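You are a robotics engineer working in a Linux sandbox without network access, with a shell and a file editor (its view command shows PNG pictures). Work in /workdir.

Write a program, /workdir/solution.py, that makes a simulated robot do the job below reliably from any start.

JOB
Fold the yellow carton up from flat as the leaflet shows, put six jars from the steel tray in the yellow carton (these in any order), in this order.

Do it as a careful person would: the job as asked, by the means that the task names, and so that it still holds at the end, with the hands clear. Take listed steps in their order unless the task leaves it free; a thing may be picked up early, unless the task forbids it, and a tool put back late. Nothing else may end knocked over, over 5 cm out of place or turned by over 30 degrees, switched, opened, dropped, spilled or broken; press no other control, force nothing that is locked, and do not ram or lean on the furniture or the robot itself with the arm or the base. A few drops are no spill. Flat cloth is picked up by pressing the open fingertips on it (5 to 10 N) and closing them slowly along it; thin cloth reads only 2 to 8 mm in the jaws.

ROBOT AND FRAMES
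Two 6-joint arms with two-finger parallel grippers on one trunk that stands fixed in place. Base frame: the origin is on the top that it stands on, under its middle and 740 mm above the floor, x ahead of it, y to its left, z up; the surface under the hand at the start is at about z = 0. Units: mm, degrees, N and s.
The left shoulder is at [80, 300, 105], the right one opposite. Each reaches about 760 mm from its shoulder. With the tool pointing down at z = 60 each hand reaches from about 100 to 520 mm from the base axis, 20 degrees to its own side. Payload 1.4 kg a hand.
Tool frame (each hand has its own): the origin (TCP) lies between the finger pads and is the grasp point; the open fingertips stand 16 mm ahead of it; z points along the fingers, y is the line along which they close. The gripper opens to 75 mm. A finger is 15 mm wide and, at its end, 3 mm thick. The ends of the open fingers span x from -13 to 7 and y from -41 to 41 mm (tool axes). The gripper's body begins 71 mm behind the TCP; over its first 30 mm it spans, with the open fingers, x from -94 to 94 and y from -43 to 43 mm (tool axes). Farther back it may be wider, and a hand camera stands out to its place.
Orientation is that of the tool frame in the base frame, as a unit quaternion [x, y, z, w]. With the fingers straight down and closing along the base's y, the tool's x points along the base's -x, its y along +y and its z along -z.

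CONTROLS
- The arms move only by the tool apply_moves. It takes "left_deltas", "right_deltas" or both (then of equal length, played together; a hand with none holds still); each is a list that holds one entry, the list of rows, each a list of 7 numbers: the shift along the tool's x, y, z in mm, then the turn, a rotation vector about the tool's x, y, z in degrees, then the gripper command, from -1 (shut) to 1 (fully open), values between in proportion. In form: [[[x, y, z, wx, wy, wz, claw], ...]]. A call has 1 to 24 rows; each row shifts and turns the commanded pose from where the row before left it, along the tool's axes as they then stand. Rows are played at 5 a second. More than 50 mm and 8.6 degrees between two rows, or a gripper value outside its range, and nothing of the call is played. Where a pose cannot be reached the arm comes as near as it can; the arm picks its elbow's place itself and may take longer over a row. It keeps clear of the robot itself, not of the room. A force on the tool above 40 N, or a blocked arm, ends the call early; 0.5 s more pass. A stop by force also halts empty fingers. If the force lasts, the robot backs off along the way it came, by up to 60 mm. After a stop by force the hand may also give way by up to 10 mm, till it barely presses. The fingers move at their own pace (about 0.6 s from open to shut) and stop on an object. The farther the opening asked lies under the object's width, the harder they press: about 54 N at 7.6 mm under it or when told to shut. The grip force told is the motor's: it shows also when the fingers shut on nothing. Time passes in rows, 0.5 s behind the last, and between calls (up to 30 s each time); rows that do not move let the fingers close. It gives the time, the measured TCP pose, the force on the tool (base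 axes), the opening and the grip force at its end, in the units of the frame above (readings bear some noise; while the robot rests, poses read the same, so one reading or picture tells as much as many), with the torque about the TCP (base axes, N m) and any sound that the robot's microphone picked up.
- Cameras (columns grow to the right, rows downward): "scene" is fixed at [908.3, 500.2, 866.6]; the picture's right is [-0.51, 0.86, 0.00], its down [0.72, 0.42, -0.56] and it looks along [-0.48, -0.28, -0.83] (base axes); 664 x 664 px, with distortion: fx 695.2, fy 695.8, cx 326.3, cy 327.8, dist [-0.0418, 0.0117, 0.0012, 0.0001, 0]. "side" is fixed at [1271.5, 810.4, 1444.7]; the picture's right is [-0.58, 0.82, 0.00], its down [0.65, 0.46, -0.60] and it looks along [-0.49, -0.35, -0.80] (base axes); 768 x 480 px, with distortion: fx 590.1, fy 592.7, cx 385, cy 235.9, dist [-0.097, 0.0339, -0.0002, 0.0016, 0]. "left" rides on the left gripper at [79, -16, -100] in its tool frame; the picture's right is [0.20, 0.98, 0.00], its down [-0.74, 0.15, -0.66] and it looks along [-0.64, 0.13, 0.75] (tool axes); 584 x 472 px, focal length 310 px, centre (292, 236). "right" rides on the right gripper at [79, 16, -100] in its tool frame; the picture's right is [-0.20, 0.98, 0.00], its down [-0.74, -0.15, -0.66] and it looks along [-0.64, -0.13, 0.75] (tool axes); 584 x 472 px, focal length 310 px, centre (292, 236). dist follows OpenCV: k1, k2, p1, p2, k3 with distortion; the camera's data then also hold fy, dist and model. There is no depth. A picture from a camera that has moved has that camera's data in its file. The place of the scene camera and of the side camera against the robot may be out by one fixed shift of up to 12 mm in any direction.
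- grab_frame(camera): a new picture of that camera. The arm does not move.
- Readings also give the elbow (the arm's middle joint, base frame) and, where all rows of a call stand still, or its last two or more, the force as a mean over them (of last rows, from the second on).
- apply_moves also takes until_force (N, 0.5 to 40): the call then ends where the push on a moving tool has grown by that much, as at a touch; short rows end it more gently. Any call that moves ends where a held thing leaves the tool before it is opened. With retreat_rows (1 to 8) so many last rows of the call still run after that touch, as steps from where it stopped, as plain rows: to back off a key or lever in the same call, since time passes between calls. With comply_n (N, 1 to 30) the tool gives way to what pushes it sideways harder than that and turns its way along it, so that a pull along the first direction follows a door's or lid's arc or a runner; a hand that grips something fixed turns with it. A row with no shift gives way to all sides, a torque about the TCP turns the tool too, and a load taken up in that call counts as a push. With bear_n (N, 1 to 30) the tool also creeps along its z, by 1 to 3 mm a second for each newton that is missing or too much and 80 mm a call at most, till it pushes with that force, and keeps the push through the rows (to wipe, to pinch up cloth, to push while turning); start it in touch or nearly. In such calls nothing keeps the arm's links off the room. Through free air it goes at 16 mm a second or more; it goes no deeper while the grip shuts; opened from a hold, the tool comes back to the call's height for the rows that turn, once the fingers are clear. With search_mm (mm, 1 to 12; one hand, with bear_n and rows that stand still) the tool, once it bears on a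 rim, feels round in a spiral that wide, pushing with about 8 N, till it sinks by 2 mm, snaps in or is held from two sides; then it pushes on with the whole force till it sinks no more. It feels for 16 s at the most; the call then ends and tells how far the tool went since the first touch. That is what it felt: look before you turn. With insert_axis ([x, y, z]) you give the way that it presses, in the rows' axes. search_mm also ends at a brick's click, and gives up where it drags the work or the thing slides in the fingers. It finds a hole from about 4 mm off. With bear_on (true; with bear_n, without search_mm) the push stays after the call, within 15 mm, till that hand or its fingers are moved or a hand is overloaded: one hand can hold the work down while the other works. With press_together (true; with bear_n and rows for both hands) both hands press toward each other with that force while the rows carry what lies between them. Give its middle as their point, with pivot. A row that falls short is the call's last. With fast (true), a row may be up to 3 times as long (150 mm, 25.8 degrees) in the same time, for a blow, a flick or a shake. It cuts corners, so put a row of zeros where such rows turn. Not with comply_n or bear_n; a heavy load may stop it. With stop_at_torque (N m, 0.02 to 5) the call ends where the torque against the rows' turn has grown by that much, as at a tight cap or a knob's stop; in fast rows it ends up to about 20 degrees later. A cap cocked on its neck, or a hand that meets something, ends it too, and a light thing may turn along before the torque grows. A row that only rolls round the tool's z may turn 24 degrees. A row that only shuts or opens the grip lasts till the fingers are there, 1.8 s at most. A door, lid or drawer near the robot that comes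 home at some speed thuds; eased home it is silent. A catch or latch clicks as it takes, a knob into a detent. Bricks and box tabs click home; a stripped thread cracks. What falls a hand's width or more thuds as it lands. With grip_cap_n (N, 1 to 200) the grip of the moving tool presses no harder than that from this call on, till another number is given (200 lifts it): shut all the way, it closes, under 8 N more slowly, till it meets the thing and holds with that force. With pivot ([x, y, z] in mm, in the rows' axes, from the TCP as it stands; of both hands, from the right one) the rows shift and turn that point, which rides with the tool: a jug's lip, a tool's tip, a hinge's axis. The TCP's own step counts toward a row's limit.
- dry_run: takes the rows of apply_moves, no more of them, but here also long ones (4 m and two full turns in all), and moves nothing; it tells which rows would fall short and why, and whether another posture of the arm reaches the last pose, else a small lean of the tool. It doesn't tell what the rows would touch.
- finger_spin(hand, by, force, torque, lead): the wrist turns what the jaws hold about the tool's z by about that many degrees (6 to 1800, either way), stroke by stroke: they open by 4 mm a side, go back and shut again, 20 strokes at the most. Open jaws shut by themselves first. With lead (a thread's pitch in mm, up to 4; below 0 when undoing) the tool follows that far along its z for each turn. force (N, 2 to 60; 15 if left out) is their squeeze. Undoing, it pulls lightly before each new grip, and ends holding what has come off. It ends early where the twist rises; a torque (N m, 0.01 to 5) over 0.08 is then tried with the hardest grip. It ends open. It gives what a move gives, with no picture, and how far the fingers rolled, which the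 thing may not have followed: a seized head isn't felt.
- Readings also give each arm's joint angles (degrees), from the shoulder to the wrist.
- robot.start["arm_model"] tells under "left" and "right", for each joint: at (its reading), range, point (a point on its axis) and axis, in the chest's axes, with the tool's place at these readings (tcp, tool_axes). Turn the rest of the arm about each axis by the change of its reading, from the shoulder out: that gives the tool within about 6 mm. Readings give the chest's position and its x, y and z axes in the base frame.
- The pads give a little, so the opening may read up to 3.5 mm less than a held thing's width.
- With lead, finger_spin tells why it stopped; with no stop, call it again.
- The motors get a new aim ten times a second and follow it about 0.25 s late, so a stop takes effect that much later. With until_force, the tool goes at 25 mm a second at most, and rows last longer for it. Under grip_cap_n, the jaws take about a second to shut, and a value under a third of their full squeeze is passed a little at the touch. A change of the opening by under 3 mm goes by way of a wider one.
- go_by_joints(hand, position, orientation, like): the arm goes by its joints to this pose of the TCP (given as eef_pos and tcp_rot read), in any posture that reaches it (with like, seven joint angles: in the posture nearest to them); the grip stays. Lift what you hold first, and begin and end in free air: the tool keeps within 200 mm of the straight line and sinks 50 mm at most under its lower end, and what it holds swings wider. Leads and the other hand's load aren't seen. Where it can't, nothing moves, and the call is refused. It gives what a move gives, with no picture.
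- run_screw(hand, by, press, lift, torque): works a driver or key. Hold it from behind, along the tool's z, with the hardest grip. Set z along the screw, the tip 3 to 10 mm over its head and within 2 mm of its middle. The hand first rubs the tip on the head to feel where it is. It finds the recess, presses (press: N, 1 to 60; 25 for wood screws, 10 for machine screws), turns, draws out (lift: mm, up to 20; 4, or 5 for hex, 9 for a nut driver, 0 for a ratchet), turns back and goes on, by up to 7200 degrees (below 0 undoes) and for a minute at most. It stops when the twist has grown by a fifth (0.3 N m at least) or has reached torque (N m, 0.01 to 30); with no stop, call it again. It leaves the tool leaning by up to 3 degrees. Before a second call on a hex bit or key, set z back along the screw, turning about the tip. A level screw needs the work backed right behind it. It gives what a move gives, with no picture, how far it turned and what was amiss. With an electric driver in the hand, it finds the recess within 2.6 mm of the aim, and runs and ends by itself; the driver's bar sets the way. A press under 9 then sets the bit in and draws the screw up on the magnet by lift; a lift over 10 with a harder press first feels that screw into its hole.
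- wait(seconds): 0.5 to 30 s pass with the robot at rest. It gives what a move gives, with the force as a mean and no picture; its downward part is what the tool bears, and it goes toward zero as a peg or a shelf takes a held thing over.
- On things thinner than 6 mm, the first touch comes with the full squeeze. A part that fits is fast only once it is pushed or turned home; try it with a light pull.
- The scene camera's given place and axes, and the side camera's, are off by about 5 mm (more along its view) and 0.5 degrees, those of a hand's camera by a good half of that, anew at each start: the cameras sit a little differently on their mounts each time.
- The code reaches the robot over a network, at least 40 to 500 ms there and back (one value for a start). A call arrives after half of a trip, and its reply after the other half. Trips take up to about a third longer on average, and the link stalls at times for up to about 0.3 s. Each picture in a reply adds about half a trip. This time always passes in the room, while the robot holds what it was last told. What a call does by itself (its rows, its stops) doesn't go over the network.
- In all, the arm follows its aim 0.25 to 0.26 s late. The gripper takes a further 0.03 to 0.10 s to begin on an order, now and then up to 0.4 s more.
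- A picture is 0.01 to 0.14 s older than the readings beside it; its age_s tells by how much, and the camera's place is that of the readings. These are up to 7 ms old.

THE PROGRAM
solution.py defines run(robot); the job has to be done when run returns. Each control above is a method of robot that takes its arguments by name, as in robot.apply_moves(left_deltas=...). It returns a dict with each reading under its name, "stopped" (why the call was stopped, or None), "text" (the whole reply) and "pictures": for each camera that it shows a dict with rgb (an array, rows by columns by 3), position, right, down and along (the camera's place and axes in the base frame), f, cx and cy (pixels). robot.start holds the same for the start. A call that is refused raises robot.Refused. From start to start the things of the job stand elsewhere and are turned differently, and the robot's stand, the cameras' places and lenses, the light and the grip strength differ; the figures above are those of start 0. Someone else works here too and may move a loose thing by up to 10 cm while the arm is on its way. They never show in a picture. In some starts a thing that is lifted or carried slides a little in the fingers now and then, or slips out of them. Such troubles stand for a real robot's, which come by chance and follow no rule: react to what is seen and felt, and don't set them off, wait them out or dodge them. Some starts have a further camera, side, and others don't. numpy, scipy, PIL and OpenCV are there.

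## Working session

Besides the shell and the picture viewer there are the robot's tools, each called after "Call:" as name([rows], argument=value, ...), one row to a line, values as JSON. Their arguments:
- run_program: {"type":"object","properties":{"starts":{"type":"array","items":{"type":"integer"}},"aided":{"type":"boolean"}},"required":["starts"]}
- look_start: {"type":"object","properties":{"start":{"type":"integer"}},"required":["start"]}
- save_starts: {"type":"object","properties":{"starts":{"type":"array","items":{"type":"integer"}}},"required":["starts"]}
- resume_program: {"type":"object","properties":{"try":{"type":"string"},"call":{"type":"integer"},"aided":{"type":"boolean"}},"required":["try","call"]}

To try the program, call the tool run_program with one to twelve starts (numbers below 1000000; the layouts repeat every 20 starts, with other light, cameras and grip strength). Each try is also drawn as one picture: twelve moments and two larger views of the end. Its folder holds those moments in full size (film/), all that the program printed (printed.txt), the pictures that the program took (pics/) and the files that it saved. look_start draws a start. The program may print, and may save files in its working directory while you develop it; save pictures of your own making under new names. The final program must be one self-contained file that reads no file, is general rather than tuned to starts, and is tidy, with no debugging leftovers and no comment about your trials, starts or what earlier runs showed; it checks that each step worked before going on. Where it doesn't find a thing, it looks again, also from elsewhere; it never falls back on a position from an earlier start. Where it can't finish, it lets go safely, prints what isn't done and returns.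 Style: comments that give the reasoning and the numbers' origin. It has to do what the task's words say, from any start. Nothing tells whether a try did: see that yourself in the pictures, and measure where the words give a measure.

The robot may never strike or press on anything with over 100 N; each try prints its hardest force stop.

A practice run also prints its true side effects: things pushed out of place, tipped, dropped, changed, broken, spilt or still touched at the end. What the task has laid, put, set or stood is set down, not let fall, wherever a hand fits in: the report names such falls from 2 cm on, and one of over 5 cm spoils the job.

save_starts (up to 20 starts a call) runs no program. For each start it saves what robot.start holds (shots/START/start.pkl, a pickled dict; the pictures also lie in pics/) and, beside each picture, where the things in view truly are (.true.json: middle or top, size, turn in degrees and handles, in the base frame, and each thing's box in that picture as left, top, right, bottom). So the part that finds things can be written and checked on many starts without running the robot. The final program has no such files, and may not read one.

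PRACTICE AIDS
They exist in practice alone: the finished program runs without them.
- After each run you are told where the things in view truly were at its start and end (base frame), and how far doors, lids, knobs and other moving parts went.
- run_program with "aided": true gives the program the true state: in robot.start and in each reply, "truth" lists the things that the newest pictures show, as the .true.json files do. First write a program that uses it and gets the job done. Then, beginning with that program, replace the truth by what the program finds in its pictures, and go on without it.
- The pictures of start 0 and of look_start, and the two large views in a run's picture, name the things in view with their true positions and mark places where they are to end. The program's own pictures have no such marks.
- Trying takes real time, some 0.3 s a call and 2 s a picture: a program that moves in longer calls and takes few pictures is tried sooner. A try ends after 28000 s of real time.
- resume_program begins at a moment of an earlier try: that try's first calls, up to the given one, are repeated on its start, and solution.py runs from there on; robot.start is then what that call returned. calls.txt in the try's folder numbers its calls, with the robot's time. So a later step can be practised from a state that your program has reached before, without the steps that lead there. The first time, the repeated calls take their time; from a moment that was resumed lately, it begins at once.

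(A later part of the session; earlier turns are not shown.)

```bash
cd /workdir; cat src/b_arm.py src/i_main.py; sed -n 1,30p src/a_kin.py; cat dev/hook.py dev/st.py mk.sh; python3 dev/t45.py
```

```text
# ---------------------------------------------------------------- the arm

class Way:
    """A waypoint: TCP place and axes, opening, and the force to press with at the fingertips."""

    def __init__(self, p, R, gap=None, force=None):
        self.p, self.R, self.gap, self.force = np.array(p, float), R, gap, force

    def but(self, shift=(0, 0, 0), back=0, gap=None, force=None):
        return Way(self.p + shift - back * self.R[:, 2], self.R, self.gap if gap is None else gap, force)


def at_tip(tip, R, gap, side=0, force=None):
    """The waypoint that puts one fingertip (side: its sign on the tool's y; 0: their middle) there."""
    return Way(tip - R @ [0, side * gap / 2, TIP], R, gap, force)


class Arm:
    """The left arm, moved in true coordinates: its readings corrected by the joints' zero errors."""

    def __init__(self, robot):
        self.robot = robot
        self.zero, self.shift, self.clicks = np.zeros(6), np.zeros(3), 0
        self.read(robot.start)
        self.aim_q, self.aim_gap = self.q, 75

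    def read(self, reply):
        self.reply = reply
        self.q = inverse(np.array(reply["left_eef_pos"], float), Rotation.from_quat(reply["left_tcp_rot"]).as_matrix())
        self.gap = reply["left_finger_gap"]
        self.force = np.array(reply["left_contact_force"], float)
        self.clicks += reply.get("text", "").count("click")

    def pose(self, q):
        p, R = forward(q + self.zero)
        return Way(p + self.shift, R)

    @property
    def now(self):
        return self.pose(self.q)

    @property
    def aim(self):
        return self.pose(self.aim_q)

    def joints(self, p, R):
        return inverse(p - self.shift, R) - self.zero

    def eased(self, way):
        """The wrist cannot point down high up or far out: lean the fingers outward till it can.
        Failing that, the nearest pose that the joints allow."""
        out = unit((way.p - BASE) * [1, 1, 0])
        leans = rot(np.cross(out, Z), np.arange(0, 70, 2)) @ way.R
        for pull in (0, 25, 50, 100):
            q = self.joints(way.p - pull * out, leans)
            k = np.minimum(margin(q), 1.5).argmax()
            if margin(q[k]) > -30:
                break
        else:
            raise Trouble("a pose is out of the arm's reach")
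        return self.pose(np.clip(q[k], Q_MIN + 1, Q_MAX - 1)).but(gap=way.gap)

    def feasible(self, way):
        return way if margin(self.joints(way.p, way.R)) > 0 else self.eased(way)

    def play(self, ways, insist=False, **options):
        """Goes through the waypoints, joint by joint between them. False if the robot stopped early.
        With insist it goes on where it only stopped because card slid in the jaws."""
        rows, q0, gap = [], self.aim_q, self.aim_gap
        for index, way in enumerate(ways):
            q = self.joints(way.p, way.R)
            if margin(q) < -3:
                raise Trouble("a pose is out of the arm's reach")
            if way.force is not None:
                q = q + give(q + self.zero, way.force, way.p + TIP * way.R[:, 2] - self.shift)
            q = np.clip(q, Q_MIN + 0.4, Q_MAX - 0.4)
            gap = gap if way.gap is None else float(np.clip(way.gap, 0, 75))
            for n in itertools.count(1):
                qs = np.linspace(q0, q, n + 1)
                poses = [forward(x) for x in qs]
                steps = [np.r_[Ra.T @ (pb - pa), rotvec(Ra.T @ Rb)] for (pa, Ra), (pb, Rb) in zip(poses, poses[1:])]
                if all(norm(s[:3]) < 45 and norm(s[3:]) < 8.55 for s in steps):  # a row's limits
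                    break
            rows += [([*map(float, s), gap / 37.5 - 1], x, gap, index) for s, x in zip(steps, qs[1:])]
            q0 = q
        for i in range(0, len(rows), 24):
            part = rows[i:i + 24]
            _, self.aim_q, self.aim_gap, _ = part[-1]
            self.read(self.robot.apply_moves(left_deltas=[[row[0] for row in part]], **options))
            text = self.reply["text"]
            if self.reply["stopped"] or "out of reach" in text:
                row = re.search(r"in row (\d+)", text)
                _, _, self.aim_gap, index = part[min(int(row[1]), len(part)) - 1 if row else -1]
                self.aim_q = self.q  # the robot has dropped the rest of the command
                return insist and "left the tool" in text and self.play(ways[index:], True, **options)
        return True

    def line(self, a, b, step=25, turn=8):
        """Waypoints along the straight line from a to b."""
        w = rotvec(a.R.T @ b.R)
        n = int(max(1, np.ceil(norm(b.p - a.p) / step), np.ceil(norm(w) / turn)))
        return [Way(a.p + (b.p - a.p) * k / n, a.R @ from_rotvec(w * k / n), b.gap, b.force) for k in range(1, n + 1)]

    def glide(self, a, b, step=25):
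        """As line, for free air, where a waypoint may be eased."""
        return [self.feasible(way) for way in self.line(a, b, step)]

    def route(self, goal, clear):
        """Waypoints to the goal, joint by joint, with the whole hand at least `clear` high on the way."""
        start = self.aim
        qs = np.linspace(self.aim_q, self.joints(goal.p, goal.R), 40)
        if np.isnan(qs).any():
            raise Trouble("a pose is out of the arm's reach")
        ways, last, gap = [], start, None
        for q in qs[1:-1]:
            way = self.pose(q)
            free = min(norm((way.p - start.p)[:2]), norm((way.p - goal.p)[:2]))
            free += 0.5 * min(norm(rotvec(start.R.T @ way.R)), norm(rotvec(goal.R.T @ way.R)))
            low = min(lowest(start), lowest(goal))
            way.p[2] += max(0, min(clear, low + 2 * free) - lowest(way))
            if lowest(way) > clear - 15 or len(ways) > 20:
                gap = goal.gap  # not before the fingers are out from among things
            ways.append(self.eased(way.but(gap=gap)))
        kept = []
        for way, ahead in zip(ways, ways[1:] + [goal]):
            if norm(ahead.p - last.p) > 44 or norm(rotvec(last.R.T @ ahead.R)) > 8.4:
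                kept.append(way)
                last = way
        return kept + [goal]

    def withdraw(self):
        """Opens the fingers and draws them back and up, out of whatever they were at."""
        here = self.now.but(gap=min(75, self.gap + 30))
        back = self.eased(here.but(back=50 * (lowest(here) < 110)))
        up = self.eased(back.but(max(0, 110 - lowest(back)) * Z))
        self.play([here, here] + self.glide(here, back) + self.glide(back, up), insist=True, grip_cap_n=200)

    def wait(self, seconds):
        self.read(self.robot.wait(seconds=seconds))


# The corners of the open fingertips and of the gripper's body, in tool axes, as the task gives them.
HAND = np.array([[x, y, TIP] for x in (-13, 7) for y in (-41, 41)] +
                [[x, y, -71] for x in (-94, 94) for y in (-43, 43)], float)


def lowest(way):
    return way.p[2] + (HAND @ way.R[2]).min()


def run(robot):
    arm = Arm(robot)
    eyes = Eyes(arm)
    stage = "The carton is not folded and the jars are not in it"
    try:
        eyes.survey()
        Folder(arm, eyes).fold()
        stage = "The carton is folded, but the job is not finished"
        Packer(arm, eyes).pack()
    except (Trouble, robot.Refused) as trouble:
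        print(f"{stage}: {trouble}.")
        arm.withdraw()
import itertools
import re

import cv2
import numpy as np
from scipy import ndimage, optimize, sparse
from scipy.sparse import csgraph
from scipy.spatial.transform import Rotation

X, Y, Z = np.eye(3)


class Trouble(Exception):
    """A step could not be done; the message says which."""


# ---------------------------------------------------------------- geometry

def sin(deg):
    return np.sin(np.radians(deg))


def cos(deg):
    return np.cos(np.radians(deg))


def angle(y, x):
    return np.degrees(np.arctan2(y, x))




# ======== dev hooks
import pickle, os, time, traceback, sys
np.set_printoptions(precision=1, suppress=True, linewidth=200)
T0=time.time(); LOG=None; H={}; cv2.setNumThreads(1)
def log(*a):
    global LOG
    if LOG is None: LOG=open('log.txt','a')
    print(*a,file=LOG,flush=True)
NAMES={'front wall':('wall',1),'back wall':('wall',-1)}
for _n,_u in (('left',1),('right',-1)):
    NAMES.update({f'{_n} front ear':('ear',_u,1),f'{_n} back ear':('ear',_u,-1),f'{_n} outer wall':('outer',_u),f'{_n} wall top':('top',_u),f'{_n} inner wall':('inner',_u)})
def short(k): return k[0][0]+''.join('+' if x>0 else '-' for x in k[1:])
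def fstr(f): return ' '.join(f'{short(k)}{f[k]:.0f}' for k in CREASES if k in f and abs(f[k])>2.5)
def ii(v): return str(np.round(v).astype(int).tolist()).replace(' ','')
def truth_of(things):
    T={t['name'].replace('yellow carton','').strip():t for t in things or []}
    if '' not in T: return None
    return np.array([*T['']['centre'][:2],wrap(T['']['yaw']-180.)]),{NAMES[k]:t['now'] for k,t in T.items() if k in NAMES},T['']['centre'][2],T['']['tilt']
def tstr(t): return f"| {ii(t[0])}"+(f' z{t[2]:.0f}' if t[2]>2.5 else '')+(f' T{t[3]}' if t[3] else '')+' '+fstr(t[1]) if t else ''
def dump(name,o):
    with open(name,'ab') as fh: pickle.dump(o,fh)
def estate():
    e=H.get('eyes'); d={k:v for k,v in vars(e).items() if k not in('arm','view','carton')} if e else {}
    if e and getattr(e,'carton',None) is not None: d['carton']=(e.carton.place,e.carton.folds)
    return d
class Spy:
    def __init__(s,r): s.r=r; s.start=r.start; s.n=0; s.last=r.start; s.Refused=getattr(r,'Refused',ZeroDivisionError); s.prev=None
    def __getattr__(s,name):
        def f(**k):
            a=H['arm']; st=dict(n=s.n,aim_q=s.prev,zero=a.zero,shift=a.shift,eyes=estate(),locked=set(getattr(H.get('folder'),'clicked',())),home=getattr(H.get('packer'),'home',None))
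            dump('state.pkl',st)
            o=getattr(s.r,name)(**k); s.n+=1; s.last=o
            if name=='grab_frame':
                if 'pictures' in o:
                    p=dict(o['pictures'][k['camera']]); p['rgb']=cv2.imencode('.jpg',p['rgb'][:,:,::-1],[1,97,cv2.IMWRITE_JPEG_SAMPLING_FACTOR,cv2.IMWRITE_JPEG_SAMPLING_FACTOR_444])[1]
                    dump('shots.pkl',dict(st,cam=k['camera'],n=s.n,pic=p,q=a.q,gap=a.gap,truth=o.get('truth')))
            else:
                c=a.clicks; a.read(o); a.clicks=c; s.prev=(a.aim_q,a.aim_gap) if not o['stopped'] else (a.q,a.aim_gap)
                fr=[x for x in traceback.extract_stack()[:-1] if x.name not in('play','wait','f','<module>','<lambda>','g')]
                extra=[l[:110] for l in o['text'].split('\n') if l and not l.startswith(('left_','right_','chest','clock','left joints allow','right joints allow'))]
                if H.get('end') and o.get('truth'): log(s.n,section(a,o),*[x[-60:] for x in extra if 'so far' not in x]); return o
                log(s.n,f"{o['clock']:.0f}s",fr[-1].name,ii(a.now.p),'e'+ii(a.now.p-a.aim.p),'f'+ii(a.force),f'g{a.gap}',tstr(truth_of(o.get('truth'))),*extra)
            return o
        return f
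def section(a,o):
    t=truth_of(o['truth']); side=H['end']; old=H.setdefault('tf',{}); old.update(t[1]); c=Carton(*(t[0]+H['off']),{**dict.fromkeys(CREASES,0.),**old})
    for k in end_creases(side): c.folds[k]=float(old.get(k,0))
    Rz=rot(Z,c.place[2]); loc=lambda p:(p-[*c.place[:2],0])@Rz; h=c.hinge(('outer',side)); inn=c.hinge(('inner',side)); out,up=inn.flap(c.folds['inner',side])
    w=a.now; ax=-(Rz.T@w.R[:,2]); lean=angle(ax[2],ax@h.out); sg=np.sign((Rz.T@w.R[:,1])@h.flap(lean)[1])
    tips=[loc(w.p+w.R@[0,f*sg*a.gap/2,TIP])-[0,0,t[2]-1.5] for f in(-1,1)]
    p0=H.setdefault('p0',c.place.copy()); e=Rz.T@(w.p-a.aim.p)
    S=' '.join(f"{n}(r{(p-inn.point)@out:.0f} n{-(p-inn.point)@up:.0f})" for n,p in zip('AB',tips))
    return f"o{c.folds['outer',side]:.0f} t{c.folds['top',side]:.0f} i{c.folds['inner',side]:.0f} L{lean:.0f} g{a.gap:.0f}/{o['left_grasp_force']:.0f} {S} Ax{-(tips[0]-h.point)@h.out:.0f} z{tips[0][2]:.0f} e[{-e@h.out:.0f},{e[2]:.0f}] in{-(Rz.T@np.r_[(c.place-p0)[:2],0])@h.out:.0f}"+(f' T{t[3]}' if t[3] else '')
def wrapm(cls,name,after=None,before=None):
    f=getattr(cls,name)
    def g(self,*a,**k):
        if before: before(self,*a)
        t=time.process_time()
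        try: r=f(self,*a,**k)
        except Trouble as e:
            if not getattr(e,'seen',0): log('  TROUBLE',name,e); e.seen=1
            raise
        if after: after(self,r,time.process_time()-t,*a)
        return r
    setattr(cls,name,g)
def _match(e,r,dt,guess,creases=(),more=()):
    c,sh=r; o=H['spy'].last; t=truth_of(o.get('truth')); d=''
    if t:
        off=c.place-t[0]; off[2]=wrap(off[2]); off=off-H.get('off',0)
        d='err'+ii(off)+' '+' '.join(f'{short(k)}:{c.folds[k]-v:.0f}' for k,v in t[1].items() if abs(c.folds[k]-v)>5)
        J=np.array([x['centre'][:2] for x in o['truth'] if x['name']=='jar'])
        if 'packer' in H and len(J) and len(e.jars): d+=' jars '+' '.join(ii(j)+ii(j-J[norm(J-j).argmin()]-H.get('off',np.zeros(3))[:2]) for j in e.jars)+' '.join('DOWN'+ii(np.r_[x['centre']]+H.get('off',0))+f"t{x['tilt']}y{x['yaw']}" for x in o['truth'] if x['name']=='jar' and x['tilt']>3)
    log(f'  {H["spy"].n} see',ii(c.place),fstr(c.folds) if creases else '',f'sh{sh:.2f} j{len(e.jars)} moved{ii(c.place-guess.place)} {dt:.1f}s',d)
def _survey(e,r,dt):
    t=truth_of(H['spy'].last.get('truth')) or truth_of(H['spy'].start.get('truth'))
    if t: H['off']=e.off=(e.carton.place-t[0])*[1,1,0]
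    log('SURVEY',e.carton.place,'off',H.get('off'),'zero',e.arm.zero,e.arm.shift,e.errors,'edge',round(e.edge),'leaf',e.leaflet,'tray',e.tray,len(e.jars),f'{dt:.1f}s')
_fc=find_carton
def find_carton(*a):
    r=_fc(*a); H.setdefault('sh',{})[id(r[0])]=r[1]; return r
def _study(e,r,dt,guess,creases=(),more=()): log('  TROUBLE study S'); _match(e,(e.carton,H['sh'][id(e.carton)]),dt,guess,creases)
wrapm(Eyes,'study',_study); wrapm(Eyes,'match',_match); wrapm(Eyes,'survey',_survey)
for _c,_ns in ((Folder,'raise_wall fold_ear lift_end lock_end'),(Work,'push carry'),(Packer,'draw_tray return_tray move_jar right_jar')):
    for _n in _ns.split(): wrapm(_c,_n,before=lambda s,*a,_n=_n: log('>>',_n,*[short(x) if isinstance(x,tuple) else ii(x) if isinstance(x,np.ndarray) and x.ndim==1 else '' for x in a],f'@{H["spy"].n} cpu{time.process_time():.0f}'))
wrapm(Work,'bring',lambda s,r,dt,*a: log('  style',r,'cost',a[0](s.carton.place[None])[0].round()))
wrapm(Packer,'take_stock',lambda s,r,dt,*a: log('  tray',ii(s.eyes.tray),'packed',len(s.packed())))
wrapm(Packer,'plan_jar',lambda s,r,dt,*a: log('  plan room',round(r[0]),*(['tilt',round(np.degrees(np.arccos(-r[1][0].R[2,2]))),'slot',ii(r[1][2].p),'top',round(r[1][1][-1].p[2])] if r[1] else []),f'{dt:.1f}s'))
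def _search(e,r,dt):
    T=H.get('alltruth',{}); log('  SEARCH jars',*[ii(j) for j in e.jars],'fallen',*[ii(l) for l in e.fallen],f'{dt:.1f}s')
wrapm(Eyes,'search',_search)
def _pr(s,r,dt,lie):
    if r: log('  righting grip',ii(r[0].p),'z',(r[0].R[:,2]*10).round().astype(int),'gap',round(r[0].gap),'q',ii(s.arm.joints(r[0].p,r[0].R)),'-> ',ii(r[1].p),'z',(r[1].R[:,2]*10).round().astype(int),'q',ii(s.arm.joints(r[1].p,r[1].R)),f'{dt:.1f}s')
    else: log('  TROUBLE no righting plan',f'{dt:.1f}s')
wrapm(Packer,'plan_righting',_pr)
wrapm(Eyes,'sees_lid',lambda s,r,dt,*a: r or log('  TROUBLE lid unseen'))
wrapm(Eyes,'in_place',lambda s,r,dt,*a: r or log('  TROUBLE in_place shifted'))
wrapm(Work,'shove',before=lambda s,*a: log('  shove',ii(a[1]),ii(a[2])))
def _sec(s,side,*a): H['end']=side; H.pop('p0',None); H['tf']={}
def _unsec(*a): H['end']=None
wrapm(Folder,'roll_end',before=_sec); wrapm(Work,'let_go',before=_unsec); wrapm(Arm,'withdraw',before=_unsec)
def load_all(name):
    L=[]
    with open(name,'rb') as fh:
        try:
            while 1: L.append(pickle.load(fh))
        except EOFError: return L
def run(robot):
    spy=H['spy']=Spy(robot); arm=H['arm']=Arm(spy); eyes=H['eyes']=Eyes(arm); spy.prev=(arm.aim_q,arm.aim_gap)
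    try:
        folder=H['folder']=Folder(arm,eyes)
        if spy.start['clock']>0:
            RESUME=H['resume']=min(RESUMES,key=lambda r:abs(spy.start['clock']-[float(l.split()[1]) for l in open(f'/workdir/runs/{r[0]}/calls.txt') if l.split()[0]==str(r[1])][0]))
            h=[h for h in load_all(f'/workdir/runs/{RESUME[0]}/state.pkl') if h['n']==RESUME[1]][0]
            spy.n=h['n']; spy.prev=(arm.aim_q,arm.aim_gap)=h['aim_q']; arm.zero,arm.shift=h['zero'],h['shift']; vars(eyes).update(h['eyes']); eyes.carton=Carton(*eyes.carton[0],eyes.carton[1])
            folder.clicked=h['locked']|globals().get('LOCKED',set()); H['off']=getattr(eyes,'off',np.zeros(3)); log('resumed',RESUME,ii(arm.now.p-arm.aim.p))
            globals().get('first',lambda *a:0)(arm,eyes,folder)
        else: eyes.survey()
        folder.fold(); log('FOLDED')
        H['packer']=Packer(arm,eyes); H['packer'].pack(); log('DONE')
    except Exception as e:
        log('FAIL',[(x.name,x.lineno) for x in traceback.extract_tb(e.__traceback__)[1:] if x.name not in('g','<lambda>')],repr(e))
    log('real',round(time.time()-T0),'cpu',round(time.process_time()))

_look=Eyes.look; LK=[]
def _studying(s,guess,creases=(),more=()):
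    LK.append(0); seed=int(abs(s.arm.zero).sum()*1e4)
    if (len(LK)+seed)%4==0: s.match(guess,creases,more); s.study(guess,creases,more)
    else: _look(s,guess,creases,more)
Eyes.look=_studying
#!/bin/bash
cd /workdir; cat src/[a-y]_*.py dev/hook.py ${1:-dev/e.py} > solution.py
[-150, -146, -26, -25, -25, -24, -22, -21, -20, -16, -15, -14, -11, -11, -8, -8, -6, -5, 0, 1, 4, 4, 6, 7, 8, 8, 8, 9, 11, 11, 12, 12, 12, 12, 13, 13, 13, 13, 14, 14, 15, 15, 16, 16, 16, 17, 17, 17, 17, 17, 18, 18, 18, 18, 18, 18, 19, 19, 19, 19, 19, 19, 19, 20, 20, 20, 20, 20, 21, 21, 21, 21, 22, 22, 22, 22, 22, 22, 23, 24, 24, 24, 24, 24, 25, 25, 25, 25, 25, 26, 26, 27, 27, 27, 27, 28, 28, 28, 29, 29, 29, 30, 30, 31, 32, 32, 33, 34, 36, 37, 37, 38, 39, 40, 41, 41, 43, 47, 48, 50]
                                             26  -25   40   47 -151 -146  129  135  158  151 -159  135
 -140  -36 [-21 368 143]      ease  -7       0    2    0    0   24    5    4    6   27   16   70    7
 -110  -36 [ 24 400 143]      ease  -7       0    2    0    0   27    8   10   16   30   12   72   15
  -85  -36 [ 69 406 143]      ease  -8       0    2    0    0   21    4   20   30   33   14   67   28
  -60  -36 [113 392 143]      ease  -7       0    2    0    0   16    0   24   37   37   18   58   35
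   10  -36 [164 282 143]      ease  -7       0    3    0    0   21    6   15   20   37   28   63   21
   45  -36 [135 225 143]      ease  -7       0    2    0    0   30   13    6    8   31   16   76    9
   75  -36 [ 87 198 143]      ease  -7       0    2    0    0   29   12    8   14   30   12   78   14
 -140  -40 [-36 381 212]      ease  -3       0    2    0    0   29   10    4    6   34   18   72    7
 -110  -40 [ 17 418 212]      ease  -3       0    2    0    0   32   14   11   17   39   17   76   16
  -85  -40 [ 71 425 212]      ease  -3       0    2    0    0   23    6   18   27   43   20   71   26
  -60  -40 [123 409 212]      ease  -3       0    2    0    0   16    0   19   29   46   25   60   28
   10  -40 [184 278 212]      ease  -3       0    3    0    0   18    2    7   11   38   27   60   13
   45  -40 [149 211 212]      ease  -3       0    2    0    0   27    8    3    5   35   18   70    6
   75  -40 [ 93 178 212]      ease  -3       0    2    0    0   27    9    9   15   37   17   74   15
 -140    0 [-114  446  101]   ease   8       0    2    0    0   16    0    3    4   12    2   50    5
 -110    0 [-18 513 101]      ease   5       0    2    0    0   16    0   16   22   18    5   50   19
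  -85    0 [ 80 526 101]      ease   5       0    2    0    0   16    0   42   48   22   10   50   41
  -60    0 [173 496 101]      ease   9       0    2    0    0   16    0   54   64   27   16   50   55
   10    0 [283 261 101]      ease  17       8    6    7    9   33   19   26   32   51   46   70   34
   45    0 [220 140 101]      ease  10       2    3    2    2   70   59    6    8   27   16   76    9
   75    0 [119  81 101]      ease  -4       0    2    0    0   68   60    2    4   18    8   87    4
 -140   30 [-196  515  -18]   ease   8       0    2    0    0   16    0    1    1    0    0   50    1
 -110   30 [-54 614 -18]      ease  15       0    2    0    0   16    0   13   14    1    0   50    9
  -85   30 [ 89 633 -18]      ease  15       0    2    0    0   16    0   40   33    3    1   50   24
  -60   30 [227 589 -18]      ease  19       0    2    0    0   16    0   54   50    9    5   50   40
   10   30 [389 242 -18]      ease  33      28   32   30   30   42   36   46   51   48   44   70   51
   45   30 [296  64 -18]      ease  17       5    8    9    8   74   67    9    9   19   13   89    9
   75   30 [147 -23 -18]      ease  -7       0    2    3    1   57   50    1    2    7    2   81    2
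```

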